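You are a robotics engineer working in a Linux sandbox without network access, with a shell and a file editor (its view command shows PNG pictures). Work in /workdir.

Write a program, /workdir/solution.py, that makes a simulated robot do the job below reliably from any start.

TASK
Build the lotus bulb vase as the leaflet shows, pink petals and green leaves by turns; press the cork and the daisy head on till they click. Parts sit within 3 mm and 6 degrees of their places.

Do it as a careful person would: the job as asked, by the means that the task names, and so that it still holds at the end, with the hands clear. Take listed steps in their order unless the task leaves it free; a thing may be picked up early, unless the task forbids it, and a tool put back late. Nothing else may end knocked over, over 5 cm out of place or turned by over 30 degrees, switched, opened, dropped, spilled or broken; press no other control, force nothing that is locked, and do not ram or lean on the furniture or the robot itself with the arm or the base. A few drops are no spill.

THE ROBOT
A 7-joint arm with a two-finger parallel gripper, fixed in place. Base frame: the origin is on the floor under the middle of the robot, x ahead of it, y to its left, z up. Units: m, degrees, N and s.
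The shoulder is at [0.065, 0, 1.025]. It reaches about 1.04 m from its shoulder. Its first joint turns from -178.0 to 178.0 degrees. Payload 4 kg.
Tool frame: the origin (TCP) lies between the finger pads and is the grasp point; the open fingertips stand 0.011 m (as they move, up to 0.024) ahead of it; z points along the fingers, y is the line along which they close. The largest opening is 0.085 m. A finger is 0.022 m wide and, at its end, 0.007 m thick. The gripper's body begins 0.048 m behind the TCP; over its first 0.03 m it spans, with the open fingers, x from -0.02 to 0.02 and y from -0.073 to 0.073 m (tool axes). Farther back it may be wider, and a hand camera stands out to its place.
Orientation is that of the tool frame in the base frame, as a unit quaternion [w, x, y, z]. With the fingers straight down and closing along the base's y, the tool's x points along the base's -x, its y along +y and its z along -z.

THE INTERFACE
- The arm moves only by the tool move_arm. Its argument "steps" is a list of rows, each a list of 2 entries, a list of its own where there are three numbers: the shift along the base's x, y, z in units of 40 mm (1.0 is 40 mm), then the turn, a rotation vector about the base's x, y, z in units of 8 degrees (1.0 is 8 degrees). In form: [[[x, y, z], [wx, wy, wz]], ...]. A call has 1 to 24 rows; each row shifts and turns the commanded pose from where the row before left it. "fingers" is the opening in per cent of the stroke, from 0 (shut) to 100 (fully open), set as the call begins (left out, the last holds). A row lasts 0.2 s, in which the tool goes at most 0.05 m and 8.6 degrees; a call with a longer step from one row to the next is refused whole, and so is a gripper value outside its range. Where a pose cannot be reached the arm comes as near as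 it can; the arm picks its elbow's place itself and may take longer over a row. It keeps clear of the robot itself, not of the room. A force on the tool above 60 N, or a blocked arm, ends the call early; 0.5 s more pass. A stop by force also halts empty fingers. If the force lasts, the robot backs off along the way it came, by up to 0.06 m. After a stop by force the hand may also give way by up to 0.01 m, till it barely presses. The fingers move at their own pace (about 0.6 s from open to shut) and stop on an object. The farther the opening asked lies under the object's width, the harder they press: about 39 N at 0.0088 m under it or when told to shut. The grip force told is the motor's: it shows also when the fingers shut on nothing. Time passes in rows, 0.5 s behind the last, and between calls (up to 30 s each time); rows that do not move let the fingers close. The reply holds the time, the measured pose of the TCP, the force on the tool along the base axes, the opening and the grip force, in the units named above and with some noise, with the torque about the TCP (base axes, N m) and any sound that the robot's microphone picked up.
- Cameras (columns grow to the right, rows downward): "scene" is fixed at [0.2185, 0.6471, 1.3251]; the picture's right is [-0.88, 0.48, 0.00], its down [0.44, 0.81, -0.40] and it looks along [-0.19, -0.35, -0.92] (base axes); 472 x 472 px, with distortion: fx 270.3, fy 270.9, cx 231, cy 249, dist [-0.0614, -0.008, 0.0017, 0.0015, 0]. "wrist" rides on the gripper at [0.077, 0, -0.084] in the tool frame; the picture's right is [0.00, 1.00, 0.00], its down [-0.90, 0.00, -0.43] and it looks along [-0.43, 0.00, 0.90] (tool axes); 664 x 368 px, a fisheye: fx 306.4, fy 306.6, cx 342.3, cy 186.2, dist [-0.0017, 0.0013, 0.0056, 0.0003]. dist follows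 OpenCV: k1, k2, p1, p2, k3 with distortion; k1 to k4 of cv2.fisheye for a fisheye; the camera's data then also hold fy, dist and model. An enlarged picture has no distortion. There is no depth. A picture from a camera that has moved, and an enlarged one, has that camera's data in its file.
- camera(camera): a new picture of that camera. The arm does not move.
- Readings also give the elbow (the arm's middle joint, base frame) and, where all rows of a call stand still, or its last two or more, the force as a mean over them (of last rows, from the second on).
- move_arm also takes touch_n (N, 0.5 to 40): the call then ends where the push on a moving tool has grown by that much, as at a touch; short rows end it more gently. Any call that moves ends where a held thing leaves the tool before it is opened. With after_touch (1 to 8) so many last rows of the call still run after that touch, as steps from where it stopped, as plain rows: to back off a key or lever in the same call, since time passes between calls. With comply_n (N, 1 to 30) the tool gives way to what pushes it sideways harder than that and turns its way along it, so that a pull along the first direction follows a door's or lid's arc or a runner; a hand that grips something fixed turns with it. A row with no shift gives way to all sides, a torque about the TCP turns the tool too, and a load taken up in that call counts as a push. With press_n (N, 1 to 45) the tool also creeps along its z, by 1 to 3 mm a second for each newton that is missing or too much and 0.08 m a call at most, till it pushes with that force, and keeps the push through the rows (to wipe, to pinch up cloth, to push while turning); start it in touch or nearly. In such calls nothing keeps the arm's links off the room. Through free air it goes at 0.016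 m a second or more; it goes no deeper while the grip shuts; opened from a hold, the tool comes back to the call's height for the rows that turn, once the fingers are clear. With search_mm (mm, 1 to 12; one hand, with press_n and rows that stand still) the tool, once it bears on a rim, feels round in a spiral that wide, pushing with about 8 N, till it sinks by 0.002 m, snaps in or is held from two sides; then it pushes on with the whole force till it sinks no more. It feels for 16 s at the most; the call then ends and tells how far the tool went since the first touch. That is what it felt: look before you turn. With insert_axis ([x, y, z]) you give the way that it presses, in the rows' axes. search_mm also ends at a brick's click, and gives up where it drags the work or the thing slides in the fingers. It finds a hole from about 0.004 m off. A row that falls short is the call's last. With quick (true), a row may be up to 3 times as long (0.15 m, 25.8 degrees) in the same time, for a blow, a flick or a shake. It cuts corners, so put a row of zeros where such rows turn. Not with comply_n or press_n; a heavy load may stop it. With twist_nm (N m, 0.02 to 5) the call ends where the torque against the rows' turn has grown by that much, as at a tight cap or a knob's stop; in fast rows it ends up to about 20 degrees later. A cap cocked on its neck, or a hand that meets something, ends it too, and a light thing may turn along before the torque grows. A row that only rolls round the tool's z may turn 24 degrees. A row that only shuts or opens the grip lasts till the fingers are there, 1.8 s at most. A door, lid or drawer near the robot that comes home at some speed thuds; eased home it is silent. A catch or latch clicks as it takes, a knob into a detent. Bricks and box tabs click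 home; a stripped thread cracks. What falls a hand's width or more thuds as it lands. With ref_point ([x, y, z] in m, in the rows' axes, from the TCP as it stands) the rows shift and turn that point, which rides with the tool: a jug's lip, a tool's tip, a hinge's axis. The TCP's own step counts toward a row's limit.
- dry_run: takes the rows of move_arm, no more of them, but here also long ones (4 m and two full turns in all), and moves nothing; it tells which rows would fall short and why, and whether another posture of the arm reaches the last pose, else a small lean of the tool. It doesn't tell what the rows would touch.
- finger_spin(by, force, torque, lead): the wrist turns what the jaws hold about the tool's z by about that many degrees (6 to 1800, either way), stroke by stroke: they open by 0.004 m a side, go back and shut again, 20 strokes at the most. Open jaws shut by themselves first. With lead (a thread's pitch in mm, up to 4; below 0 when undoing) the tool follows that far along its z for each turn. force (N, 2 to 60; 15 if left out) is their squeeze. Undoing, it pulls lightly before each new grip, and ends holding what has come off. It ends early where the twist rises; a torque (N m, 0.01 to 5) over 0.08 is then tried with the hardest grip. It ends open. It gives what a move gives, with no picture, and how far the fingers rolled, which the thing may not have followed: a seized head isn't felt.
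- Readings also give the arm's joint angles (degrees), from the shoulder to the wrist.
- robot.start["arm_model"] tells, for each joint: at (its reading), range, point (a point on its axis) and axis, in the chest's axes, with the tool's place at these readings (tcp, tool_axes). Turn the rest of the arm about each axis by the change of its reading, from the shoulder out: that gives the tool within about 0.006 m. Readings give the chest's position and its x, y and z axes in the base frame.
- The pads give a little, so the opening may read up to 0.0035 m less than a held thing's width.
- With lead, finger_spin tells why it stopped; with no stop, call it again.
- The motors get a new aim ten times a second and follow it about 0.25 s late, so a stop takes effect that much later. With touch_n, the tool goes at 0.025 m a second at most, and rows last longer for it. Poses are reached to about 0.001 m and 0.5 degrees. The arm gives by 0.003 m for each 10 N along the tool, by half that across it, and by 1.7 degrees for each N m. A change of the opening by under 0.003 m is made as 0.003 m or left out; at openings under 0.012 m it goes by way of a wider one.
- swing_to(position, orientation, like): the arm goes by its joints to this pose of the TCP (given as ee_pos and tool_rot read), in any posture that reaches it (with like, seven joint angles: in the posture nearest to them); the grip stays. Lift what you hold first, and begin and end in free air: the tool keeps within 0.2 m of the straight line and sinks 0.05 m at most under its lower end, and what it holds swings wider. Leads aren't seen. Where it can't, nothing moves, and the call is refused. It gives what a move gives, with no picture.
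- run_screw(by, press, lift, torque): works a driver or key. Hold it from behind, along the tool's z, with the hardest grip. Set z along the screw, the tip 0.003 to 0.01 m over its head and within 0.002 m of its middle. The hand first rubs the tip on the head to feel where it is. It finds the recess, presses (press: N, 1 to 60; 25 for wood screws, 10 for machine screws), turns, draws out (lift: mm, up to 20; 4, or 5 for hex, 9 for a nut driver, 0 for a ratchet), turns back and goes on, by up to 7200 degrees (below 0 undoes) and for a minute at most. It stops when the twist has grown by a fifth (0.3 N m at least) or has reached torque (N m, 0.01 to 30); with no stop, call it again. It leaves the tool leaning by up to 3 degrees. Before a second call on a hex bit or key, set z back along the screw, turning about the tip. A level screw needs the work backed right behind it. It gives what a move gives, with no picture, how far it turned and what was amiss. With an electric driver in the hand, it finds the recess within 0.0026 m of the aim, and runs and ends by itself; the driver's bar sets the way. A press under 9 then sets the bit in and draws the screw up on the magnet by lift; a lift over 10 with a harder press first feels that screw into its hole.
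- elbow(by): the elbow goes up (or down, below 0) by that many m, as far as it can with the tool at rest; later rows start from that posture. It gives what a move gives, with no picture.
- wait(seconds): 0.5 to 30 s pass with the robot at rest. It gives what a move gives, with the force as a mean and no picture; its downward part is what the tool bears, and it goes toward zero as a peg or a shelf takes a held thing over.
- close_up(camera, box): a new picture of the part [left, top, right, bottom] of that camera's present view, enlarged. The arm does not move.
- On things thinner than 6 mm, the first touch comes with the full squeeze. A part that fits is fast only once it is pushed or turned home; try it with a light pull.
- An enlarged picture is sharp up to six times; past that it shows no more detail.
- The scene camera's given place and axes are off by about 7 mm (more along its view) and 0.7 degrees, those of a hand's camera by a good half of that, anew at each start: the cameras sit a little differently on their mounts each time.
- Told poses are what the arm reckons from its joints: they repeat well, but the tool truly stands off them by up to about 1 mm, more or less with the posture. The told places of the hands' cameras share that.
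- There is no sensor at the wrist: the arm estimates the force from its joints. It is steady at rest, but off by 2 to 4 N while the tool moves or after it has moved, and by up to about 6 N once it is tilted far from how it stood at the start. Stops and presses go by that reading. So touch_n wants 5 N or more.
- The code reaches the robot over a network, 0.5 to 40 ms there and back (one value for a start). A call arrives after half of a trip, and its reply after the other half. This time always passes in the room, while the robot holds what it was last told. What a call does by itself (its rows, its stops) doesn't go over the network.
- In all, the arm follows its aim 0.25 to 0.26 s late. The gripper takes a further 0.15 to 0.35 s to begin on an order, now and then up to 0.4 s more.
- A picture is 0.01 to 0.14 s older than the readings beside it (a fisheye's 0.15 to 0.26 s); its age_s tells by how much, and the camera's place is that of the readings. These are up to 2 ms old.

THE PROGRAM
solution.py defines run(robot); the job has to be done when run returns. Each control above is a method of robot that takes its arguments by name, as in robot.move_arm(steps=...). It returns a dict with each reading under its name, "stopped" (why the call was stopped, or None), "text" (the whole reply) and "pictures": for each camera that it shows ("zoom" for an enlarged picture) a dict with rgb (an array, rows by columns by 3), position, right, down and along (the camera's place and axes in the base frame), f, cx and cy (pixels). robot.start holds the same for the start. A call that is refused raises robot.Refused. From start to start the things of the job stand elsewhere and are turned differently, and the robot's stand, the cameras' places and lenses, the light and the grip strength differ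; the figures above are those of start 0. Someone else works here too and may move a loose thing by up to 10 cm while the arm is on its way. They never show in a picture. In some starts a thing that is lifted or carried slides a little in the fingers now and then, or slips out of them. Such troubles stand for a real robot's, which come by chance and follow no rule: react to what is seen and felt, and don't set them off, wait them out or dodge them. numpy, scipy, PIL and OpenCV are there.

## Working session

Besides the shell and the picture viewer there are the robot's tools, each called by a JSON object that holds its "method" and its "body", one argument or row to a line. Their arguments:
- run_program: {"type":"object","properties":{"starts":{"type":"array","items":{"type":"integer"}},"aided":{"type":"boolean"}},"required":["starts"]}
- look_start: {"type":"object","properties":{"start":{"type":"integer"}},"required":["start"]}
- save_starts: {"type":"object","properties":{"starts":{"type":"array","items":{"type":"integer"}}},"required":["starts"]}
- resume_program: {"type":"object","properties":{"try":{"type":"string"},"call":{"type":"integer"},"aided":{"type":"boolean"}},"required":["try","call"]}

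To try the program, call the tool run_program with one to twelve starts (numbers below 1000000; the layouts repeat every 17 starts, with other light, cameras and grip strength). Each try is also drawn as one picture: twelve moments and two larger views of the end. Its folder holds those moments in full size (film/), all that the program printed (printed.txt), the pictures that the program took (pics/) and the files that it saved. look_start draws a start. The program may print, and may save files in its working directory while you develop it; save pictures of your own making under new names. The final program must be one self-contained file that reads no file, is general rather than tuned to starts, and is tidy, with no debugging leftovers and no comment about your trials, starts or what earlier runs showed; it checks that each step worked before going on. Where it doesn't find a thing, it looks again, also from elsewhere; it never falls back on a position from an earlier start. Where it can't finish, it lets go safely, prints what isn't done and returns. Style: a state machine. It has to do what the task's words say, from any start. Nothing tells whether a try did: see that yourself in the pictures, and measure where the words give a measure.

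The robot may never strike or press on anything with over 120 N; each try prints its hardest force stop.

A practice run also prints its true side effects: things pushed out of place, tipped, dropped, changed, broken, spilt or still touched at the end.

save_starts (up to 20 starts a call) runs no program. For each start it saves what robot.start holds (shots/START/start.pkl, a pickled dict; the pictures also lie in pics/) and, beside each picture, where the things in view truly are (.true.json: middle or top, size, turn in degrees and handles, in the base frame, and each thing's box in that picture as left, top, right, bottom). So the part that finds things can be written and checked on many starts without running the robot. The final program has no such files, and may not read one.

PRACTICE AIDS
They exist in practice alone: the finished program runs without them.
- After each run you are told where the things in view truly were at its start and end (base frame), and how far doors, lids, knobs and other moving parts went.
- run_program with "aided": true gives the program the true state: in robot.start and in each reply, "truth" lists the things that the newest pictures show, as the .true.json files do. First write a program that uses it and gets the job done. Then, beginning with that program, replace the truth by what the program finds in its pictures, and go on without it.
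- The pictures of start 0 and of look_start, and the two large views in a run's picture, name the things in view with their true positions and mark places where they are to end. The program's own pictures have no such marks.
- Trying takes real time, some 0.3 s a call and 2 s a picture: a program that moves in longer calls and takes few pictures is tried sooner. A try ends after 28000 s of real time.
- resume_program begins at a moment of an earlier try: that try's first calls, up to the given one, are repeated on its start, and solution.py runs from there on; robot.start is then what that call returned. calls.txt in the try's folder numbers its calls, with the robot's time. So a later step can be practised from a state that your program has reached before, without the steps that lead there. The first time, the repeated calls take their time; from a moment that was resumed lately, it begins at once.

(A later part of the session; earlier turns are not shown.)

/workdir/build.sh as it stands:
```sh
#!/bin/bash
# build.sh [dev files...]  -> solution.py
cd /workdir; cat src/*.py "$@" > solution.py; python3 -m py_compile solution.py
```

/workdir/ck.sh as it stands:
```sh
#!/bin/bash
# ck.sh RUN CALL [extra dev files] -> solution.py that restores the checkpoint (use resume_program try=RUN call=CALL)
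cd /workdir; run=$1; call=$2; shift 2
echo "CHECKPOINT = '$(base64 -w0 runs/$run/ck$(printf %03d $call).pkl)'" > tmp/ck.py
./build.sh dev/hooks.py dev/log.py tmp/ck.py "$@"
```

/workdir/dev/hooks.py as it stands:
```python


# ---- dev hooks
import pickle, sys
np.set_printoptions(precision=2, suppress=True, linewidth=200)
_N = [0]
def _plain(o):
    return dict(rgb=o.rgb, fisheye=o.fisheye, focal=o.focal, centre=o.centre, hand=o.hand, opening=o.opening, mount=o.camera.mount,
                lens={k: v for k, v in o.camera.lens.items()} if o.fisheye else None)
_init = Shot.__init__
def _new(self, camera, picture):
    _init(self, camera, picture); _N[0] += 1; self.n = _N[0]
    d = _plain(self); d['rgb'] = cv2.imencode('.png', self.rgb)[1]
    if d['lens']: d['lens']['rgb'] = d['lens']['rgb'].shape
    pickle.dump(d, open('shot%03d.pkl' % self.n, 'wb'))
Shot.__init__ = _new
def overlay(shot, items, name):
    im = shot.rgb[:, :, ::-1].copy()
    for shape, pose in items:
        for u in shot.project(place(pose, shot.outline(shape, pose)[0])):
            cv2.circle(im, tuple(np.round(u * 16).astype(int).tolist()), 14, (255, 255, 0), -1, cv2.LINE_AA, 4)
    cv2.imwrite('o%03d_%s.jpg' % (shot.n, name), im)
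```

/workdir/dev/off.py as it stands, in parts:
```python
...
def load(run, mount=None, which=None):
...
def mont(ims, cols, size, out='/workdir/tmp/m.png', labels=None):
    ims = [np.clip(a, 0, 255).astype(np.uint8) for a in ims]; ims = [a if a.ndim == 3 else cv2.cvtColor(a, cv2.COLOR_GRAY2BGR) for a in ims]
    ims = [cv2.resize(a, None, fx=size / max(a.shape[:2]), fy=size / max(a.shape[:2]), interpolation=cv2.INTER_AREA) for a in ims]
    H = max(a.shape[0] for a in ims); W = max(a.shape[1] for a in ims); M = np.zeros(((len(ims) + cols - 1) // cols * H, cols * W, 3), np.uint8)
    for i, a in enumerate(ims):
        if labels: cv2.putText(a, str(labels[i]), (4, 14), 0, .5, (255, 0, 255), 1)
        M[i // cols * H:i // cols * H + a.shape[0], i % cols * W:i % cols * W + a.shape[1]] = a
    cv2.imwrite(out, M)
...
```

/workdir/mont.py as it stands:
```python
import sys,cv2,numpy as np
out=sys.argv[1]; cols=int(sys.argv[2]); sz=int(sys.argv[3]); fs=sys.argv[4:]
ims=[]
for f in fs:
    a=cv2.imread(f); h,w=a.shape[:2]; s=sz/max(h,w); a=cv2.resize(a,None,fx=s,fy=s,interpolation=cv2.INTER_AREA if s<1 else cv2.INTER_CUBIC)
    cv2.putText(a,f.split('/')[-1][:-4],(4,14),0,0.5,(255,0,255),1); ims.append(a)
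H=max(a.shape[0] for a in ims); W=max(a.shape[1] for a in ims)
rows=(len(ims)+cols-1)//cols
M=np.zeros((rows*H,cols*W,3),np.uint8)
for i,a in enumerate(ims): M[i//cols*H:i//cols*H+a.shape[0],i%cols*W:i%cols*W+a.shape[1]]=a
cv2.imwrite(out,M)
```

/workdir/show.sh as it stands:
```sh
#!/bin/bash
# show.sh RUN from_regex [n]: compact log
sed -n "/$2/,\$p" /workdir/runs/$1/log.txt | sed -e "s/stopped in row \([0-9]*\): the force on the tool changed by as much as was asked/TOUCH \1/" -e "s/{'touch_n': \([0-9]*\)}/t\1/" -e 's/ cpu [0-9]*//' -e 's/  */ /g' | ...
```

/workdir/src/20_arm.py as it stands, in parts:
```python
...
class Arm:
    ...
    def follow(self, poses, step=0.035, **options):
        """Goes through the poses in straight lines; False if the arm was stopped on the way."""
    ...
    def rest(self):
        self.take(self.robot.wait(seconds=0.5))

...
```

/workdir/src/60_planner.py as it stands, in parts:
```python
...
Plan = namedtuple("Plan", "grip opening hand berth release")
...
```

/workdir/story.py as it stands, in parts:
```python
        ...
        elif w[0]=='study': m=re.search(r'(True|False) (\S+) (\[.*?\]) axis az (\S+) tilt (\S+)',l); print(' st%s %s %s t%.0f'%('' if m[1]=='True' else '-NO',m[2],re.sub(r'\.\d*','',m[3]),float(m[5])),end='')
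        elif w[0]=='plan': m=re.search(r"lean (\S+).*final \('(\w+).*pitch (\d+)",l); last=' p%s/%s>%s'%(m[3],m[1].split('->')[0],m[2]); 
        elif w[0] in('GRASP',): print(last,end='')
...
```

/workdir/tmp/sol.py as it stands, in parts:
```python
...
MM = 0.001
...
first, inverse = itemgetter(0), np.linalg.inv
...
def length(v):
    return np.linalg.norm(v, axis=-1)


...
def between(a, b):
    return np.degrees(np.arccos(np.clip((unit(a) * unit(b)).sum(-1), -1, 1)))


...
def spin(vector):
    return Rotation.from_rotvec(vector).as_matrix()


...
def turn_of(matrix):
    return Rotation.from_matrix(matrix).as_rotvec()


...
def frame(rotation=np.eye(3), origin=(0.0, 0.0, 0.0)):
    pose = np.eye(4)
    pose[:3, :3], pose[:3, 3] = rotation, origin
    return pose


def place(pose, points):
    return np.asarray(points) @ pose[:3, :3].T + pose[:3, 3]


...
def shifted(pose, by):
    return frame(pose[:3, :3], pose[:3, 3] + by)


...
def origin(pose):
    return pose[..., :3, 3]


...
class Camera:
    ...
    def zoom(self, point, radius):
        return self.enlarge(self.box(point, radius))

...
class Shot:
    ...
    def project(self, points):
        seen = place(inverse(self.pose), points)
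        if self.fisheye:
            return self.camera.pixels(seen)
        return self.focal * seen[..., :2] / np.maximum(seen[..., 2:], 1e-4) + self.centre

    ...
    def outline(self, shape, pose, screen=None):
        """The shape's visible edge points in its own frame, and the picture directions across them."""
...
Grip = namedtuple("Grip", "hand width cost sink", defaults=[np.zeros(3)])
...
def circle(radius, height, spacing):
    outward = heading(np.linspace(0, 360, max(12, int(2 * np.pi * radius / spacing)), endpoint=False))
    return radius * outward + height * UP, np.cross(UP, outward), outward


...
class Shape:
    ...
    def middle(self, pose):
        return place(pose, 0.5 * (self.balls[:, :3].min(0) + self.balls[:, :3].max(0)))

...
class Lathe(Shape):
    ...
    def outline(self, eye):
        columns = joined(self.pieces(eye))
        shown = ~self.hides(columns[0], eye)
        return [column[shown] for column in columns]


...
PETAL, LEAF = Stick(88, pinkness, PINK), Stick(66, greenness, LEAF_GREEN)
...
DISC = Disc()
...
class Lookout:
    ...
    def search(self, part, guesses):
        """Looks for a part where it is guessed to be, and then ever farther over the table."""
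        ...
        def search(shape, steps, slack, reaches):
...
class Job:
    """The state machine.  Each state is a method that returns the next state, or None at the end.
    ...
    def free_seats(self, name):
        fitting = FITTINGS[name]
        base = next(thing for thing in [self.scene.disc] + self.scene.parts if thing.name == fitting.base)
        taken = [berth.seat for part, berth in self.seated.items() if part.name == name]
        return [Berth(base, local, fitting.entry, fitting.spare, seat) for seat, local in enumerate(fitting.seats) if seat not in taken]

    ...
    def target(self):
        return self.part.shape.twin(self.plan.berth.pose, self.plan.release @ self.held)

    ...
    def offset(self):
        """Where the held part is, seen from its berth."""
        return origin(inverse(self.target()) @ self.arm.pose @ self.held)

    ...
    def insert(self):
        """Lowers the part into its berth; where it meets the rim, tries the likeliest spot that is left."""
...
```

```bash
cd /workdir; python3 story.py 040_start52 040_start70 040_start58 040_start59 040_start71 | grep -v -E '^[a-z ]+ #[0-9]+: p[0-9]+/[0-9]+>[a-z]+( PRESS)?$' | cut -c1-420; cat ins.py; python3 ins.py 040_start52 040_start70 040_start55 | cut -c1-260
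```

```text
== 040_start52
cork #131: p130/50>table p30/60>bulb PRESS
petal #270: p5/6>disc !382 does not go in; !511 does not go in;
leaf #586: p10/10>disc !732 does not go in;
== 040_start70
bulb #69: p130/25>table p40/65>disc
petal #203: p0/1>disc !325 does not go in; !427 does not go in; !543 does not go in; !544 no way to move the petal; !545 no way to move the petal; !546 no way to move the petal; !547 no way to move the petal; !548 no way to move the petal; !549 no way to move the petal; !550 no way to move the petal; !551 no way to move the petal; !552 no way to move the petal; !553 no way to move the petal; GIVE_UP
== 040_start58
bulb #70: !70 no way to move the bulb; DRAG st-NO 0.00/0.00 [779 325 786] t105 st 0.78/0.75 [858 299 786] t105
bulb #101: p130/28>table p40/65>disc
leaf #478: p15/15>disc !553 does not sit as it should; st 0.95/0.62 [598 410 796] t26
leaf #566: p15/16>disc !687 does not go in; !693 does not show in the finge; !699 does not show in the finge; !700 no way to move the leaf; !701 no way to move the leaf; !702 no way to move the leaf; !703 no way to move the leaf; !704 no way to move the leaf; !705 no way to move the leaf; !706 no way to move the leaf; !707 no way to move the leaf; !708 no way to move the leaf; !709 no way to move the leaf; GIVE_UP
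== 040_start59
bulb #68: p110/15>table p40/65>disc
petal #279: p5/3>disc !289 SLIP; st 1.09/0.86 [317 534 780] t90 st 1.04/0.64 [317 534 781] t90
petal #310: p102/12>trimmings !322 SLIP; st 1.04/0.68 [349 499 780 ] t90 st 0.97/0.57 [349 499 780] t90
petal #344: p78/12>trimmings p30/60>disc !418 does not sit as it should; st 0.86/0.47 [386 347 808] t25
== 040_start71
cork #138: p0/0>bulb !148 SLIP; st-NO 0.41/0.16 [638 52 780] t64 st 0.57/0.34 [639 58 788] t178
cork #175: p20/48>bulb !200 fingers missed the cork; st-NO 0.50/0.26 [644 73 789] t91 st-NO 0.25/0.16 [753 55 779] t93 st-NO 0.14/0.16 [578 109 783] t86 st-NO 0.28/0.12 [321 403 778] t70 st-NO 0.30/0.20 [322 538 778] t72 st-NO 0.27/0.15 [432 438 789] t74 st-NO 0.24/0.14 [660 177 791] t67 st-NO 0.36/0.25 [289 511 782] t98 st-NO 0.37/0.18 [253 478 780] t66 st-NO 0.22/0.05 [363 449 791] t65 st-NO 0.20/0.15 [299 457 790]
cork #454: !473 looks different each time; st-NO 0.50/0.26 [646 70 783] t88 st-NO 0.29/0.15 [662 175 791] t65 st-NO 0.01/0.07 [397 -175 774] t67 st-NO 0.22/0.17 [757 51 782] t86 st-NO 0.33/0.16 [315 400 779] t64 st-NO 0.31/0.10 [312 429 788] t87 st-NO 0.31/0.28 [305 418 782] t89 st-NO 0.26/0.10 [348 363 787] t97 st-NO 0.25/0.14 [387 355 788 ] t66 st-NO 0.44/0.17 [283 440 780] t101 st-NO 0.29/0.20 [292 516 791] t100 s
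# ins.py RUN...: one line per insertion
import sys,re
for run in sys.argv[1:]:
    print('==',run); out=''
    for l in open(f'/workdir/runs/{run}/log.txt'):
        l=re.sub(r'\[ +','[',re.sub(' +',' ',l.strip()))
        if l.startswith('CARRY'): out+='\n'+l.split('#')[0][6:]+lean; seen=False
        elif l.startswith('plan'): lean=l.split()[5]
        elif l.startswith('measure') and out and not seen and 'seen' in dir(): seen=True; m=re.search(r'(\S+/\S+) (\[.*?\]).*shot (\d+)',l); out+=f' #{m[3]} {m[1]} {m[2]}:'
        elif l.startswith('at '): out+=' '+re.sub(r'\] aim \[','|',l[3:])
        elif l.startswith('RECOVER'): out+=' FAIL '+l.split(' ',5)[-1][-30:]
        elif l.startswith('measure'): last=re.search(r'(\S+/\S+)',l)[1]
        elif l.startswith('off'): out+=' => '+last+l[3:].replace(' mm','').replace(' deg','')
    print(out.strip())
== 040_start52
large ring 0->0 #18 0.70/0.84 [-0.24 -0.01 0.02]: [0.1 -0.1 10.4|0. 0.] [0.3 -0.2 0.2|0. 0.] => 0.85/0.92 [0.78 0.28 0.97] [0. 0. 0.4]
bulb 1->0 #24 0.79/0.48 [0.25 0.17 -0. ]: [-0.3 0.9 11.8|-0. 0.] [0.5 -0.2 11.7|-0. 0.] [0.5 -0.1 11.9|-0. 0.] [0.5 -0.1 12.2|-0. 0.] [0.4 -0.1 11.5|-0. 0.] [0.3 -0.2 11.8|-0. 0.] [0.3 -0.4 11.7|-0. 0.] [0.2 -0. 12.4|-0. 0.] [-0.1 0.4 0.5|-0. 0.] => 0.79/0.54 
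small ring 0->0 #30 0.84/0.84 [0.72 0.45 0.97]: [-0. 0.3 36.2|0. -0.] [-0.2 0.3 36.5|0. -0.] [0.2 0.2 35.5|0. -0.] [-0.2 0. 35.6|0. -0.] [0.7 0.4 0.3|0. -0.] => 0.65/0.70 [0.33 -0.02 0.43] [0.3 0.5 0.1]
cork 50->40 #38 0.68/0.85 [0.03 -0.09 0.05]:
cork 60->30 #41 0.71/0.92 [0.38 0.19 -0.3 ]: [-0.2 -0.5 12.1|0. 0.] [-0.1 -0.6 12.4|0. 0.] [0.2 -0.3 11.3|0. 0.] [-0.2 -0.5 11.9|0. 0.] [-0.2 -0.5 12. |0. 0.] [0.7 -0.6 11.5|0. 0.] [0.7 0.4 11.9|0. 0.] [-0.4 0.1 12. |0. 0.] [0.3 -0.1 2.4|0. -0.] [0.5 -0.3 2.3|
petal 8->15 #48 0.77/0.81 [-0.18 -1.28 -0.04]: [-0.4 0.7 16.2|-0. -0.] [-0.4 0.5 16.6|-0. -0.] [0.7 0.1 16.5|-0. -0.] [-0.2 0.2 16.1|-0. -0.] [-0.4 0.1 17. |-0. -0.] [-0.2 0.4 16.9|-0. -0.] [-0.5 0.6 16.7|-0. -0.] [-0.1 0.5 17. |-0. -0.] [0.5 -0.5 0.5|-0. 0.] 
petal 3->20 #54 0.85/0.85 [-0.21 -0.98 0.02]: [-0.3 -0.5 16.9|0. 0.] [-0.2 -0.2 17. |0. 0.] [-0.2 -0.3 16.7|0. 0.] [-0.1 -0.3 16.8|0. 0.] [-0.1 0.3 16.8|0. 0.] [-0.8 0.2 17. |0. 0.] [0. -0.6 15.9|0. 0.] [-0.1 -0.3 16.8|0. 0.] [-0.7 -0.3 0.3|0. 0.] => 0.91/0.93
petal 6->15 #60 0.69/0.64 [-0.13 0.23 -0.01]: [-1. -0.1 17. |-0. 0.] [-0.2 0.3 16.9|-0. 0.] [0.7 0.8 16.4|-0. 0.] [-0.1 0.5 16.4|-0. 0.] [0.4 0.6 16. |-0. 0.] [0. 0.1 17. |-0. 0.] [-0.8 -0.4 13.4|-0. 0.] [-0.2 0. 17.1|0. 0.3] [-0.6 0.4 16.8|0. 0.3] [0.9 0.6 16
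petal -1->16 #63 0.70/0.66 [0.01 -0.4 -0.02]: [0.3 0. 17. |0. 0.] [-0.7 0.8 16.2|0. 0.] [-0.2 0.8 16. |0. 0.] [-0.3 1.2 16.9|0. 0.] [0.1 0.4 16.4|0. 0.] [0.1 0.9 16.7|0. 0.] [0.2 0.8 17.2|0. 0.] [-1.1 0.2 16.4|0. 0.] [-0.1 -0.6 12.8|-0. 0.] [-0.6 0.9 16.7|0. 0
petal -1->15 #66 0.79/0.81 [0.17 -0.15 0.67]: [0.8 -0. 16.7|0. -0.] [-0.1 1.7 16.6|0. -0.] [-0.4 0.1 16. |0. -0.] [-0.1 0.5 16.5|0. -0.] [-0.6 1.1 16.6|0. -0.] [-0.4 0.2 16.1|0. -0.] [0.3 0.3 16.7|0. -0.] [-0.1 0.6 16.9|0. -0.] [0.1 0. 6.5|0. -0.] [0.2 0.4 2.6
petal 22->0 #72 0.99/0.73 [-0.18 0.19 0.03]: [-0.7 0.4 16.6|-0. 0.] [0.4 -0.1 16.6|-0. 0.] [-0.9 0.2 16.8|-0. 0.] [0.1 0.6 16.9|-0. 0.] [-0.2 0.5 17. |-0. 0.] [-0. 0.4 16.5|-0. 0.] [0.3 0.8 16.5|-0. 0.] [-0.5 0.5 16.7|-0. 0.] [0.2 -0.2 13.2|-0. -0.] [-0.2 1.2 
leaf 10->30 #78 0.76/0.96 [0.08 -0.78 0.02]: [-0.2 0.2 16.2|-0. 0.] [-0. 0.1 16. |-0. 0.] [0.4 0.4 5.1|-0. 0.] [0.4 0.4 5. |-0. 0.] [0.5 0.3 4.6|-0. 0.] [-0.5 -0.2 16.6|-0. -0.3] [-0.6 -0.2 16.4|-0. -0.3] [-0.4 -0.3 16.6|-0. -0.3] [-0.1 -0.1 16.2|-0. -0.3] [-0
leaf -1->28 #81 0.76/0.88 [0.02 0.31 0.02]: [-0.6 0.5 16. |-0. -0.] [-0.7 -0. 17.3|-0. -0.] [-0.3 0.8 16.2|-0. -0.] [-0.2 0.6 16.4|-0. -0.] [-0.4 0.5 16.3|-0. -0.] [-0.2 -0.2 16.6|-0. -0.] [-0.3 -0.3 15.7|-0. -0.] [-0.7 0.3 16.4|-0. -0.] [-0.7 0.1 13.4|0. 0.] 
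leaf 16->35 #87 0.87/0.91 [0.11 0.61 -0.04]: [0.7 -0.8 16.1|0. 0.] [0.9 -0.3 16.4|0. 0.] [-0.1 -0.3 15.9|0. 0.] [0.2 -0.2 16.4|0. 0.] [-0.3 -0.9 16.6|0. 0.] [0.2 0.2 17.1|0. 0.] [-0.2 -0.3 16.1|0. 0.] [0.5 -0.6 16.6|0. 0.] [0.3 -0.5 0.7|-0. 0.] => 0.86/0.91 [0
leaf 9->30 #93 1.05/0.94 [0.15 0.54 -0.02]: [-0. -0.7 15.9|0. -0.] [0.4 -0.1 16.6|0. -0.] [-0.4 0.3 16.6|0. -0.] [-0.2 0.2 16.2|0. -0.] [-0.2 0.1 16.7|0. -0.] [0.4 -0.3 12.6|0. 0.] [-0.9 1.2 16.3|0. 0.6] [0.5 1.1 16.1|0. 0.6] [-0.7 1. 16. |0. 0.6] [-0.3 1.3 17
leaf 6->25 #99 1.04/0.87 [0.17 0.99 0.03]: [0.5 0.3 16.5|0. 0.] [-0.8 0.7 16.2|0. 0.] [-0. 0.3 16.7|0. 0.] [-0.1 0. 16.9|0. 0.] [-0.6 0.3 1. |0. 0.] => 0.98/0.94 [-0.38 -0.14 0.2 ] [-3.6 -0. -0. ]
stem 1->0 #105 0.75/0.66 [-0.61 0.15 0. ]: [-0.3 -0.7 20.1|0. 0.] [0.2 -0.2 20.5|0. 0.] [0.2 -0.2 20.1|0. 0.] [0.2 -0.1 19.8|0. 0.] [0.1 -0.3 0.1|-0. 0.] => 0.67/0.82 [0.12 -0.27 0.41] [-2.8 -1. 0. ]
daisy 0->3 #115 0.69/0.65 [0.15 -0.3 -0.03]: [0.1 0.2 9.3|-0. -0.] [0.4 0.6 7. |0. 0.] => 0.79/0.76 [2.45 1.57 -1.28] [-1.4 2.2 0.2]
== 040_start70
large ring 0->0 #18 0.68/0.80 [-0.06 -0.28 0.01]: [0.1 -0.4 9.3|-0. 0.] [-0. 0. 9.3|-0. 0.] [-0.5 -0.4 -0.4|-0. -0.] => 0.86/0.91 [0.01 0.33 0.95] [0. 0.1 0.2]
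bulb 25->25 #24 0.80/0.72 [-1.08 -0.04 0.53]:
bulb 65->40 #27 0.68/0.62 [-0.15 -0.15 0.07]: [-0.4 -0.2 11.3|-0. 0.] [-0.1 -0. 11.3|-0. 0.] [0.1 0.4 0.2|-0. 0.] => 0.75/0.56 [0.29 0.48 0.05] [0.1 0.9 -0. ]
small ring 0->1 #33 0.68/0.88 [0.41 0.26 1.9 ]: [0.3 -0.1 36.1|-0. -0.] [0.2 -0. 36. |-0. -0.] [0.6 0.2 0.3|-0. -0.] => 0.65/0.67 [0.4 0.38 1.59] [-0. -0.1 -0.1]
cork 0->0 #41 0.84/0.93 [0.29 0.23 -0.02]: [-0.6 -0.1 12. |-0. 0.] [-0.7 -0.2 12.1|-0. 0.] [-0.4 0.4 12.3|-0. 0.] [-0.6 -0.4 11.7|-0. 0.] [0.6 0.3 11.7|-0. 0.] [0.1 -0.1 11.8|-0. 0.] [0.6 -0.1 0.9|0. 0.] => 0.81/0.94 [0.11 -0.34 0.65] [0.2 -0.1 -0. ] => 0.81/0
petal 1->20 #48 0.72/0.47 [0.09 0.26 0. ]: [0.1 -0.1 16.5|-0. 0.] [-0.2 -0.3 15.6|-0. 0.] [0.3 0.8 16.2|-0. 0.6] [0.1 0.6 15.9|-0. 0.6] [-1.1 1.2 13.8|-0. 0.6] [1.1 -0.2 16. |-0. 0.6] [0.3 -0.3 16.5|-0. 0.6] [0. -0.1 16.3|-0. 0.6] [0.4 0.7 16.2|-0. 0.6] [0.3 -
petal -1->20 #51 0.82/0.60 [0.18 0.3 0.01]: [-0.7 0.3 16.1|-0. 0.] [-0.2 0.1 16.8|-0. 0.] [0. 0.1 13.7|-0. 0.] [0.4 -0. 16.3|-0. -0.9] [-0.1 -0.4 15.9|-0. -0.9] [0. -0.4 16.6|-0. -0.9] [0.3 -0.5 16.5|-0. -0.9] [-0.2 -0.5 16.3|-0. -0.9] [0.1 -0.6 16.7|-0. -0.9]
petal -1->20 #54 0.76/0.61 [-0.11 0.12 -0. ]: [0.7 0.1 16.7|-0. -0.] [-0.4 -0.1 16.8|-0. -0.] [0.1 -0.2 16.6|-0. -0.] [-0.4 -0.5 16.4|-0. -0.] [0.4 -0.2 16. |-0. -0.] [-0.2 -0.2 17. |-0. -0.] [-0.2 -0.8 17.1|-0. -0.] [-0.2 -0.7 17.3|-0. -0.] [-0.1 -0.4 14.9|-0
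== 040_start55
large ring 0->0 #18 0.65/0.74 [-0.28 -0.3 0.03]: [0.3 0.1 9.8|0. 0.] [0. 0.2 10.2|0. 0.] [-0. 0.4 0.2|0. -0.] => 0.81/0.94 [0.43 0.93 0.83] [-0.3 0.1 0.1]
bulb 0->0 #24 0.85/0.58 [-0.01 -0.2 -0.04]: [-0.5 0.5 11.6|0. -0.] [-0.2 0.2 12. |0. -0.] [-0.1 0.2 11.2|0. -0.] [-0.1 0.1 0.2|0. 0.] => 0.81/0.55 [-0.27 -0.12 0.73] [0.1 0.5 0. ]
small ring 0->0 #30 0.69/0.95 [0.76 0.7 1.64]: [-0.2 -0.6 36.3|0. 0.] [-0.3 0.3 35.7|0. 0.] [-0.4 0.3 35.7|0. 0.] [0.1 0.1 35.4|0. 0.] [0.6 0.3 0.6|0. 0.] => 0.56/0.83 [0.36 0.32 1.52] [0.5 0.1 -0. ]
cork 0->1 #39 0.76/0.94 [-0.24 0.9 -0.01]: [-0.1 -0.2 11.6|0. 0.] [-0.2 -0.2 11.8|0. 0.] [0.2 -0. 0.8|0. -0.] => 0.81/0.88 [0.12 -0.38 0.41] [0.7 0.1 -0. ] => 0.89/0.92 [-0.18 -0.21 -0.71] [0.7 0.1 0. ]
petal 3->20 #46 0.88/0.80 [0.11 -0.86 0.01]: [-0.3 0.1 16.2|-0. 0.] [-0.7 0.4 16.6|-0. 0.] [0.1 -0.1 16.6|-0. 0.] [0.6 -0.1 12.5|-0. 0.] [-0.1 1.2 16.5|0. 0.6] [0.4 0.2 16.8|0. 0.6] [-0.3 0. 16.3|0. 0.6] [-0.1 0.1 16.4|0. 0.6] [0. 0. 16.1|0. 0.6] [-0.1 -0. 16.
petal 1->20 #52 0.77/0.79 [0.23 0.02 0.09]: [0. -0. 16.5|0. 0.] [0.3 0.3 13.1|-0. 0.] [0.2 -0.3 16.8|-0. -0.6] [-0.2 -0.5 17.1|-0. -0.6] [-0.4 -1. 16.4|-0. -0.6] [-0.5 -1.1 16.5|-0. -0.6] [-0.6 -0.9 16.1|-0. -0.6] [-0.2 -1. 16.4|-0. -0.6] [-0.1 -1. 16.2|-0. -0
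petal 13->10 #58 1.00/0.81 [-0.06 -0.02 -0.02]: [-0.1 0.9 16.2|0. 0.] [0. 0.5 16.7|0. 0.] [0.1 0.2 16.9|0. 0.] [-0.6 -0.1 16.6|0. 0.] [0.6 0.2 16.9|0. 0.] [0.5 0.4 16.8|0. 0.] [0.2 0.9 17.2|0. 0.] [0.9 -0. 16.7|0. 0.] [-0.6 -0.3 0.4|-0. 0.] => 0.92/0.94 [-0.38
petal 17->5 #64 0.92/0.65 [-0.24 0.29 -3.68]: [-0.4 0. 16.8|0. 0.] [-0.4 0.1 16.4|0. 0.] [0.5 -0.3 16.7|0. 0.] [-0.2 0.4 16.6|0. 0.] [0.1 0.3 16.8|0. 0.] [-0.1 -0.1 16.9|0. 0.] [0.3 0.3 12. |0. 0.] [0.2 0.3 11.8|0. 0.] [-0. 0.5 10.9|0. 0.] [0.1 -1.1 16.1|0. -0
leaf 9->30 #70 0.88/0.89 [-0.2 -1. 0.04]: [-0.4 0.3 16.2|0. -0.] [-0.2 0.8 16.2|0. -0.] [-0.1 0.4 16.8|0. -0.] [-0.3 0.4 17. |0. -0.] [0. 0.7 16. |0. -0.] [0.1 0.4 17.1|0. -0.] [0.2 0.2 17.5|0. -0.] [0. 1. 16.6|0. -0.] [0.3 -0.6 1.6|0. -0.] [0.5 -0.4 1.5|0. -0
leaf 12->30 #76 1.06/0.90 [0.1 1.24 -0.1 ]: [-0.3 0.1 16.6|-0. 0.] [0.6 -0.1 17.1|-0. 0.] [-0.1 0.1 16.8|-0. 0.] [0.4 0.2 2.1|-0. 0.] [0.4 0.2 2.1|-0. 0.] [0.2 0.1 2. |-0. 0.] => 1.04/0.97 [0.24 -0.54 -0.16] [-4.3 -0. -0. ]
leaf 1->20 #82 1.04/0.89 [-0. -0.99 0.01]: [0.2 0.2 16.8|-0. 0.] [0.3 -0.4 0.4|-0. -0.] => 1.02/0.95 [0.26 0.39 0.23] [3.8 0. 0.2]
leaf 10->10 #88 1.00/0.88 [0.03 0.82 -2.13]: [0.4 -0.9 15.9|0. -0.] [0.1 -0.3 17.3|0. -0.] [0.1 -0.6 16.3|0. -0.] [0.1 -0.3 16.7|0. -0.] [-0.8 -0.2 16.8|0. -0.] [-0.1 -0.1 16.2|0. -0.] [-0.1 -0.1 1.6|0. -0.] [-0.2 -0.2 1.3|0. -0.] [-0.1 -0.3 1.3|0. -0.] => 0.5
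stem 0->0 #94 0.76/0.75 [0.53 -0.19 0.01]: [0.7 0.1 20. |-0. 0.] [0.5 -0.5 20.3|-0. 0.] [0.4 0.4 19.8|-0. 0.] [0.3 0.5 19.4|-0. 0.] [0.4 0.4 19.4|-0. 0.] [0.2 0.3 19.6|-0. 0.] [0.2 0.4 19.7|-0. 0.] [0.1 0.3 20. |-0. 0.] [-0.1 0.3 0.3|-0. 0.] => 0.72/0.81 [-0.1
daisy 10->10 #110 0.70/0.75 [0.04 -0.1 -0. ]: [-0.6 -0.3 8.7|0. -0.] [-0.6 -0.4 9. |0. -0.] [0. -0.1 9.8|0. -0.] [-0.2 -0.2 6.6|-0. -0.] => 0.87/0.94 [-0.17 -0.5 0.23] [0.4 -0.5 -0.3]
```

```bash
cd /workdir && cat > ins.py <<'E'
# ins.py [-a] RUN...: touch-down points of each stick insertion (x along, y across, z short)
import sys,re
for run in sys.argv[1:]:
    out=[]; t=9
    for l in open(f'/workdir/runs/{run}/log.txt'):
        l=re.sub(r'\[ +','[',re.sub(' +',' ',l.strip()))
        if l.startswith('CARRY'): out.append([l.split('#')[0][6:]+lean+' ']); seen=False
        elif l.startswith('plan'): lean=l.split()[5]+' p'+re.search(r'pitch (\d+)',l)[1]
        elif l.startswith('#'): m=re.search(r"'touch_n': (\d+)",l); t=int(m[1]) if m else 0
        elif l.startswith('measure') and out and not seen: seen=True; m=re.search(r'(\S+/\S+) (\[.*?\]) mm (\[.*?\]).*shot (\d+)',l); out[-1][0]+=f'#{m[4]} {m[1]} y{float(m[2].strip("[]").split()[1]):.1f}:'
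        elif l.startswith('at ') and t in(5,6,8):
            v=[float(x) for x in re.search(r'\[(.*?)\]',l)[1].split()]; s='%.1f,%.1f,%.0f'%tuple(v)
            if t==5: out[-1].append(s)
            else: out[-1][-1]=s+'*'
        elif l.startswith('RECOVER') and out: out[-1].append('FAIL')
    print('==',run); print('\n'.join(' '.join(o) for o in out if o[0].startswith(('petal','leaf'))))
E
python3 ins.py 040_start52 040_start70 040_start58 040_start55; python3 mont.py tmp/m.png 3 560 runs/040_start52/o060_*.jpg runs/040_start70/o048_*.jpg runs/040_start70/o054_*.jpg
```

```text
== 040_start52
petal 8->15 p5 #48 0.77/0.81 y-1.3: 0.5,-0.5,0
petal 3->20 p0 #54 0.85/0.85 y-1.0: -0.7,-0.3,0
petal 6->15 p5 #60 0.69/0.64 y0.2: -0.8,-0.4,13 0.1,0.5,15 0.9,-0.9,13 -0.2,0.5,15 0.2,-0.6,13 -0.7,1.7,15 0.0,-1.1,13 0.4,1.9,15 -0.2,-1.7,13 0.2,-0.1,14 0.6,1.0,15 -0.3,-2.7,13 -0.9,1.0,15 1.3,-0.3,13 FAIL
petal -1->16 p4 #63 0.70/0.66 y-0.4: -0.1,-0.6,13 -0.5,-0.5,13 -0.1,0.5,15 0.3,1.7,15 -0.8,-0.5,13 -0.0,-0.8,12 -0.2,-0.7,13 -0.1,0.8,14 -0.4,-0.9,13 0.3,-2.0,13 0.4,1.1,15 1.6,-0.2,13 -0.4,2.7,15 -1.1,1.9,15 FAIL
petal -1->15 p5 #66 0.79/0.81 y-0.1: 0.2,0.3,1*
petal 22->0 p20 #72 0.99/0.73 y0.2: 0.2,-0.2,13 0.4,0.3,14 0.5,-0.6,0
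leaf 10->30 p10 #78 0.76/0.96 y-0.8: 0.5,0.3,5* -0.4,-0.0,7* -0.1,-0.1,7* -0.1,0.5,14 -0.5,0.1,7* -0.2,0.1,7* -0.4,-0.2,8* 0.2,-0.0,8* -0.1,-0.2,8* -0.1,-0.6,12* 0.0,-0.2,12 0.8,-0.1,13 -0.9,1.3,3* -0.6,1.1,4* FAIL
leaf -1->28 p8 #81 0.76/0.88 y0.3: -0.7,0.1,13 -0.5,0.2,0*
leaf 16->35 p15 #87 0.87/0.91 y0.6: 0.3,-0.5,1
leaf 9->30 p10 #93 1.05/0.94 y0.5: 0.4,-0.3,13 0.1,1.0,0
leaf 6->25 p5 #99 1.04/0.87 y1.0: -0.6,0.3,1
== 040_start70
petal 1->20 p0 #48 0.72/0.47 y0.3: -0.2,-0.3,16 -1.1,1.2,14 -0.2,0.0,15 -0.4,1.0,14 -0.1,-1.8,16 0.2,-1.1,16 0.2,1.0,14 0.8,0.7,14 -0.1,1.8,13 0.7,-0.3,15 -0.1,-1.1,16 -1.4,-1.6,16 0.4,-2.8,16 -1.0,-0.2,15 FAIL
petal -1->20 p1 #51 0.82/0.60 y0.3: 0.0,0.1,14 0.3,-0.3,14 0.3,1.1,15 -0.1,-0.7,14 -0.7,-1.5,14 -0.6,0.1,14 0.3,1.9,16 0.9,-0.8,14 -0.9,1.4,15 0.5,-1.3,14 0.7,0.0,14 -0.1,-1.4,14 -0.0,-2.4,14 0.0,0.9,15 FAIL
petal -1->20 p0 #54 0.76/0.61 y0.1: -0.1,-0.4,15 0.1,0.9,14 0.0,-0.2,15 -0.5,-1.3,15 0.2,0.2,15 -0.7,1.5,13 0.5,-1.0,15 -0.0,1.6,13 -0.3,-2.2,16 -1.2,-0.7,15 -0.3,0.4,15 -0.5,2.6,13 0.7,-2.4,16 1.2,1.5,13 FAIL FAIL FAIL FAIL FAIL FAIL FAIL FAIL FAIL FAIL 2.4,-46.1,10*
== 040_start58
petal 2->20 p0 #56 0.76/0.85 y-0.4: -0.3,-0.3,0*
petal 3->20 p0 #62 0.88/0.87 y0.3: -0.4,0.5,12 -0.5,0.4,12 0.9,0.1,0
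petal 13->10 p10 #68 0.98/0.78 y0.3: -0.2,-0.6,13 -0.5,-0.3,13 0.4,0.8,1*
petal 23->0 p20 #74 0.97/0.86 y0.4: -0.2,-0.7,1*
leaf 11->30 p10 #80 0.85/0.94 y0.8: 0.5,-0.0,0*
leaf 11->30 p10 #86 1.05/0.93 y-1.1: 0.4,0.2,1
leaf 15->5 p15 #92 0.55/0.84 y-0.8: -0.3,0.2,15 -0.3,-1.2,14 0.8,1.0,15 0.0,0.3,15 0.5,-0.9,13 -0.2,0.8,15 0.1,-0.6,14 -0.3,2.0,16 -0.2,-1.7,1* FAIL
leaf 16->5 p15 #101 0.60/1.00 y-2.2: 0.6,1.0,18 0.6,0.5,17 -0.1,-0.8,16 1.1,0.8,16 -0.0,-0.1,6* -0.5,0.1,17 1.3,-0.4,17 -0.4,1.3,7* -0.4,1.3,8* -0.5,1.5,6* -0.0,2.0,3* -0.2,0.4,3* -0.2,0.4,16 -1.2,0.6,16 FAIL
leaf -1->2 p18 #104 0.12/0.00 y-0.0: FAIL
leaf -1->2 p18 #106 0.19/0.00 y0.0: FAIL FAIL FAIL FAIL FAIL FAIL FAIL FAIL FAIL FAIL 4.1,31.8,10*
== 040_start55
petal 3->20 p0 #46 0.88/0.80 y-0.9: 0.6,-0.1,12 0.5,0.1,13 0.2,-1.2,15 0.8,0.1,12 0.2,0.3,13 0.0,-0.0,12 0.0,0.8,14 0.1,1.9,14 0.3,-1.3,1
petal 1->20 p0 #52 0.77/0.79 y0.0: 0.3,0.3,13 0.3,-1.2,15 -0.1,-0.6,15 -0.0,0.4,8* 0.5,0.8,7* 0.3,1.1,5* -0.5,1.3,12 -1.2,0.9,14 -1.0,-0.2,15 1.0,1.3,5* 1.4,0.9,13 0.6,1.4,3* -0.5,0.9,13 0.4,1.2,2*
petal 13->10 p10 #58 1.00/0.81 y-0.0: -0.6,-0.3,0
petal 17->5 p15 #64 0.92/0.65 y0.3: -0.0,0.5,11* 0.6,-0.7,12* 0.1,-0.8,-2
leaf 9->30 p10 #70 0.88/0.89 y-1.0: 0.5,-0.5,1*
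leaf 12->30 p10 #76 1.06/0.90 y1.2: 0.2,0.1,2*
leaf 1->20 p0 #82 1.04/0.89 y-1.0: 0.3,-0.4,0
leaf 10->10 p10 #88 1.00/0.88 y0.8: -0.1,-0.3,1*
```

View /workdir/tmp/m.png

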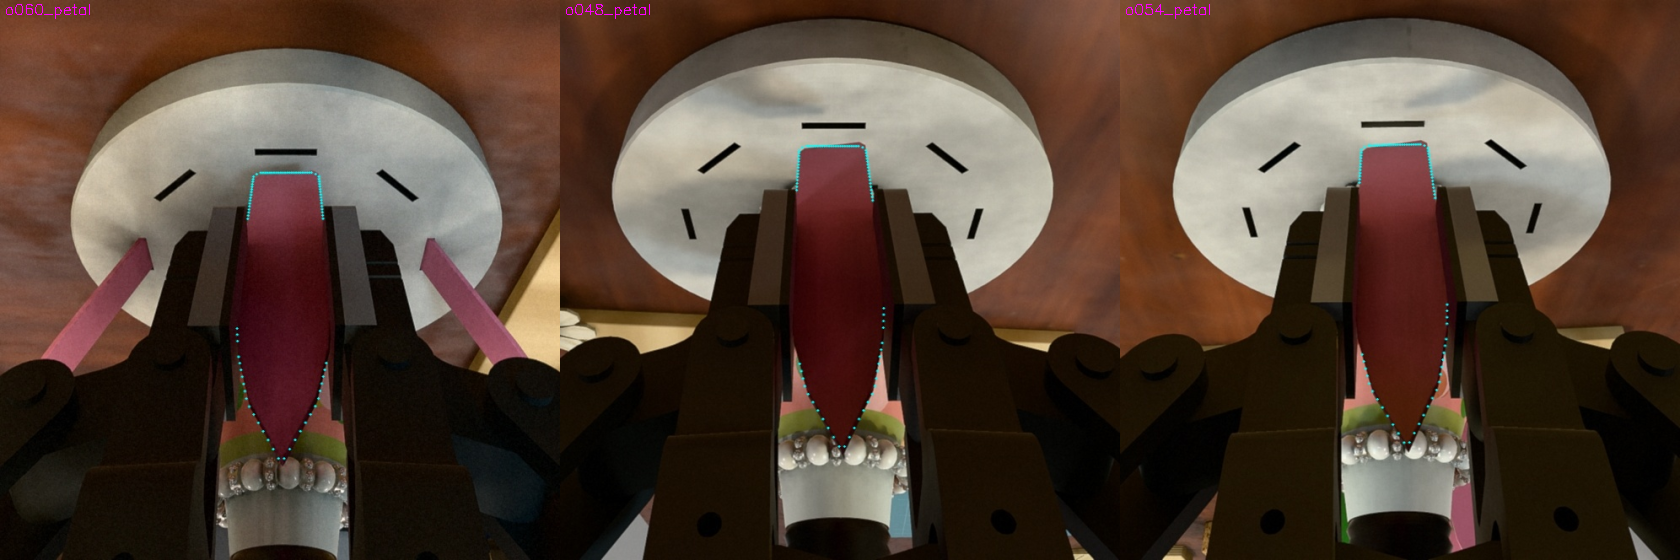

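```bash
cd /workdir && ./show.sh 040_start52 'APPROACH leaf #586' 44 | grep -v ' t9 ' | cut -c1-130; python3 - <<'E'
import sys; sys.path.insert(0,'dev')
from off import *
ims=[]
for run,n in (('040_start70',48),('040_start70',51),('040_start52',60),('040_start52',78),('040_start55',52),('040_start58',92),('040_start58',101),('040_start55',46)):
    run='runs/'+run; s=load(run,which=[n])[n]; name,held,got=pickle.load(open(run+'/held%03d.pkl'%n,'rb')); sh=PETAL if name=='petal' else LEAF
    u=s.project(origin(s.hand@got)).astype(int); k=5
    im=cv2.resize(s.rgb[u[1]-40:u[1]+60,u[0]-60:u[0]+60,::-1],None,fx=k,fy=k,interpolation=cv2.INTER_CUBIC)
    for p in s.project(place(s.hand@got,s.outline(sh,s.hand@got)[0])): cv2.circle(im,tuple((((p-[u[0]-60,u[1]-40])+.5)*k-.5).astype(int).tolist()),1,(255,255,0),-1)
    ims.append(im); print(run,n,np.round(np.degrees(turn_of((inverse(held)@got)[:3,:3])),1), 'twist in hand %.1f'%(between(got[:3,1],[0,1,0])-90))
mont(ims,4,420)
E
```

```text
APPROACH leaf #586
 plan w18 cost 0.05 lean 10->30 roll 44->54 final ('disc', 1) [ 0. 3.1 47.9] pitch 10 open 32
 confirm leaf True 1.03/0.94 [216. 569.1 800.2] tilt 0.4 moved [ 0.3 -0.1 -0.1] shot 76
GRASP leaf #590
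 #592 5 t7 z818.9 F [-3.2, 0.1, 0.0] w32.1 0.0 | | 
 #594 3 t7 z815.3 F [-1.1, 0.5, 0.6] w32.1 0.1 | | 
 #595 3 {'fingers': 10.588235294117649} z815.4 F [-0.2, 0.7, -0.5] w18.0 31.8 | | 
CARRY leaf #596
 measure leaf 0.76/0.96 [ 0.08 -0.78 0.02] mm [-1.5 -0. 0.4] deg shot 78
 disc 0.89 [ 0.25 -0.63 0.09] mm [ 0. -0. -0.2] deg shot 79
INSERT leaf #602
 #605 19 t5 z814.8 F [-0.6, 1.9, -0.4] w18.0 31.5 | TOUCH 16 |  at [0.4 0.4 5.1] aim [-0. 0.]
 #606 8 t6 z814.7 F [-0.7, 1.6, -0.3] w18.0 31.6 | TOUCH 4 |  at [0.4 0.4 5. ] aim [-0. 0.]
 #607 8 t8 z814.3 F [-0.6, 1.9, -0.9] w18.0 31.3 | TOUCH 6 |  at [0.5 0.3 4.6] aim [-0. 0.]
 #617 19 t5 z817.0 F [-1.9, 1.1, 0.1] w18.0 31.5 | TOUCH 13 |  at [-0.4 -0.2 7.3] aim [-0. -0.3]
 #618 10 t6 z816.7 F [-1.7, 1.2, 0.3] w18.0 31.6 | TOUCH 5 |  at [-0.6 -0.1 7. ] aim [-0. -0.3]
 #619 10 t8 z816.6 F [-1.8, 1.2, 0.2] w18.0 31.8 | TOUCH 5 |  at [-0.4 -0. 6.9] aim [-0. -0.3]
 #627 20 t5 z820.8 F [-2.3, 0.2, -0.3] w18.0 31.2 | TOUCH 8 |  at [-0. -0.2 11.4] aim [ 0.3 -0.3]
 #628 14 t6 z817.2 F [-1.5, -0.9, 0.3] w18.0 31.6 | TOUCH 8 |  at [-0.2 -0.1 7.7] aim [ 0.3 -0.3]
 #629 11 t8 z817.0 F [-1.7, -0.6, 0.1] w18.0 31.4 | TOUCH 5 |  at [-0.1 -0.1 7.4] aim [ 0.3 -0.3]
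runs/040_start70 48 [-0.3  0.  -0. ] twist in hand -0.1
runs/040_start70 51 [ 0.2 -0.2  0.5] twist in hand -0.6
runs/040_start52 60 [0.5 0.  0.4] twist in hand 0.0
runs/040_start52 78 [-1.5 -0.   0.4] twist in hand 0.4
runs/040_start55 52 [-0.3 -0.3  3.2] twist in hand -3.3
runs/040_start58 92 [-0.5  0.1 -0.1] twist in hand 0.1
runs/040_start58 101 [-2.6  0.   0.1] twist in hand -0.3
runs/040_start55 46 [-1.  -0.1  1.2] twist in hand 1.0
```

View /workdir/tmp/m.png

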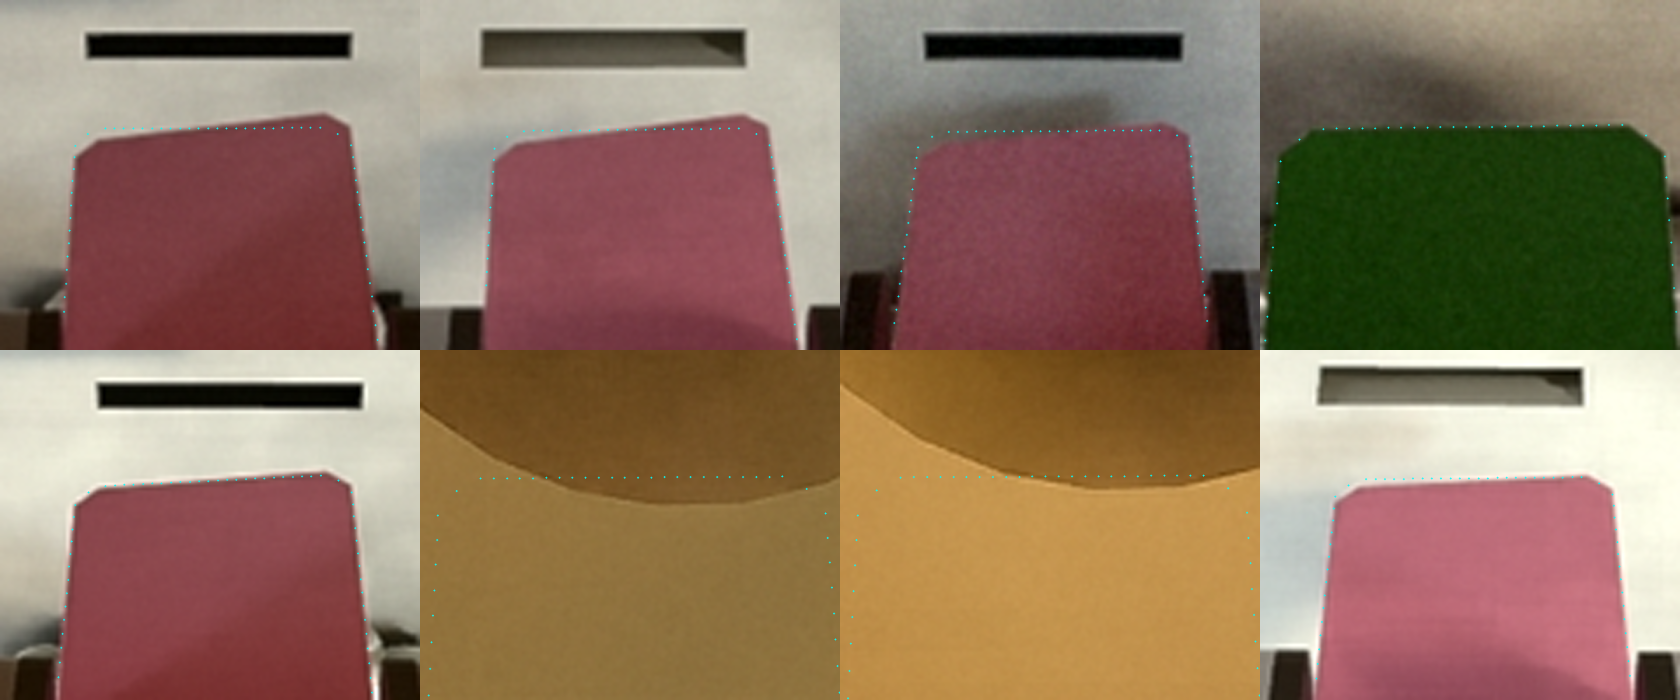

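```bash
cd /workdir && python3 mont.py tmp/m.png 4 450 runs/040_start58/o092_*.jpg runs/040_start58/o101_*.jpg runs/040_start58/o104_*.jpg runs/040_start52/o078_*.jpg; ./show.sh 040_start58 'APPROACH leaf #478' 14 | cut -c1-150
```

```text
APPROACH leaf #478
 plan w18 cost 0.71 lean 15->5 roll -83->-136 final ('disc', 0) [ 0. 11. 47.9] pitch 15 open 32
 confirm leaf True 1.02/0.96 [342.2 502. 800.7] tilt 0.4 moved [ 0.1 -0.3 -0. ] shot 90
GRASP leaf #482
 #484 5 t7 z818.9 F [-1.5, 0.7, 0.1] w32.0 0.1 | | 
 #485 8 t9 z818.9 F [-1.8, 0.0, 1.2] w32.0 0.0 | | 
 #486 3 t7 z816.2 F [-2.0, 0.6, -1.2] w32.0 0.1 | | 
 #487 3 {'fingers': 10.588235294117649} z816.2 F [-1.8, 0.3, -0.8] w18.0 29.3 | | 
CARRY leaf #488
 measure leaf 0.55/0.84 [-0.05 -0.78 -0.2 ] mm [-0.5 0.1 -0.1] deg shot 92
INSERT leaf #494
 #495 9 t9 z831.0 F [-2.1, 0.3, -0.5] w18.0 29.4 | |  at [-0.1 0.2 16.3] aim [-0. -0.]
 #496 19 t5 z829.9 F [-0.6, -0.6, -0.3] w18.0 29.9 | TOUCH 7 |  at [-0.3 0.2 15.1] aim [-0. 0.]
```

View /workdir/tmp/m.png

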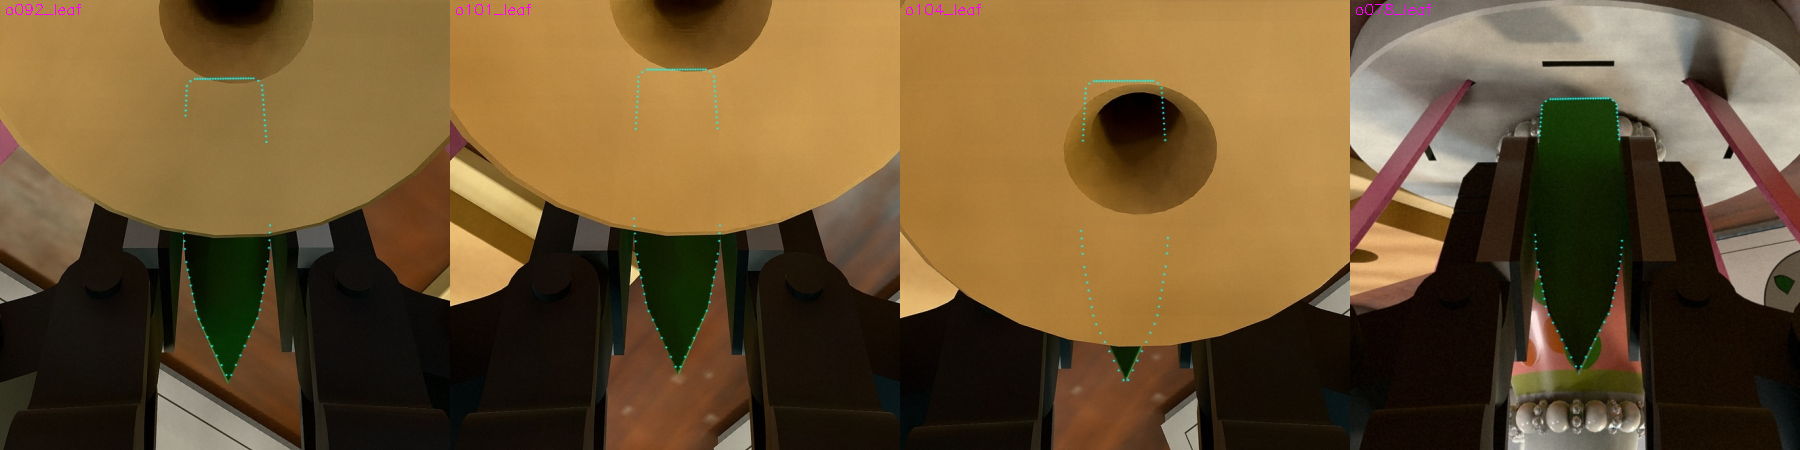

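```bash
cd /workdir
cat > dev/t_jam.py <<'E'

def _test(self):
    arm, sc = self.arm, self.scene
    self.part = min((p for p in sc.parts if p.name == 'leaf'), key=lambda p: length(p.shape.middle(p.pose) - np.array([.216, .569, .8])))
    self.held = np.array(HELD); berth = [b for b in self.free_seats('leaf') if b.seat == 1][0]
    sc.disc.pose = sc.disc.pose @ frame(spin([0, 0, np.radians(-.2)]), [.00025, -.00063, .00009])
    self.plan = Plan(Grip(inverse(self.held), .018, 0), .03, None, berth, arm.pose); arm.aim = arm.pose
    T = self.target(); R = T[:3, :3]
    def say(t):
        arm.rest(); print(t, np.round(self.offset() * 1000, 1), 'F', np.round(arm.force @ R, 1), 'rot', np.round(np.degrees(turn_of(R.T @ (arm.pose @ self.held)[:3, :3])), 1))
    def look():
        s = self.camera.zoom(self.part.shape.middle(arm.pose @ self.held), .045); overlay(s, [(LEAF, arm.pose @ self.held), (DISC, sc.disc.pose)], 'jam')
    say('start'); look()
    for k in range(4):
        arm.follow([shifted(arm.aim, -MM * R[:, 2])], step=MM); arm.aim = arm.aim; say('down')
    look()
    for d in ([0, 1, 0], [0, 1, 0], [0, -1, 0], [0, -1, 0], [0, -1, 0], [0, -1, 0]):
        arm.follow([shifted(arm.aim, MM * R @ d - .5 * MM * R[:, 2])], step=MM); say(str(d))
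    look()
Job.choose = _test
E
python3 - <<'E'
import pickle
n,h,g=pickle.load(open('/workdir/runs/040_start52/held078.pkl','rb')); open('/workdir/tmp/h.py','w').write('HELD = %r\n'%g.tolist())
E
./ck.sh 040_start52 586 tmp/h.py dev/t_jam.py
```

```text
(no output)
```

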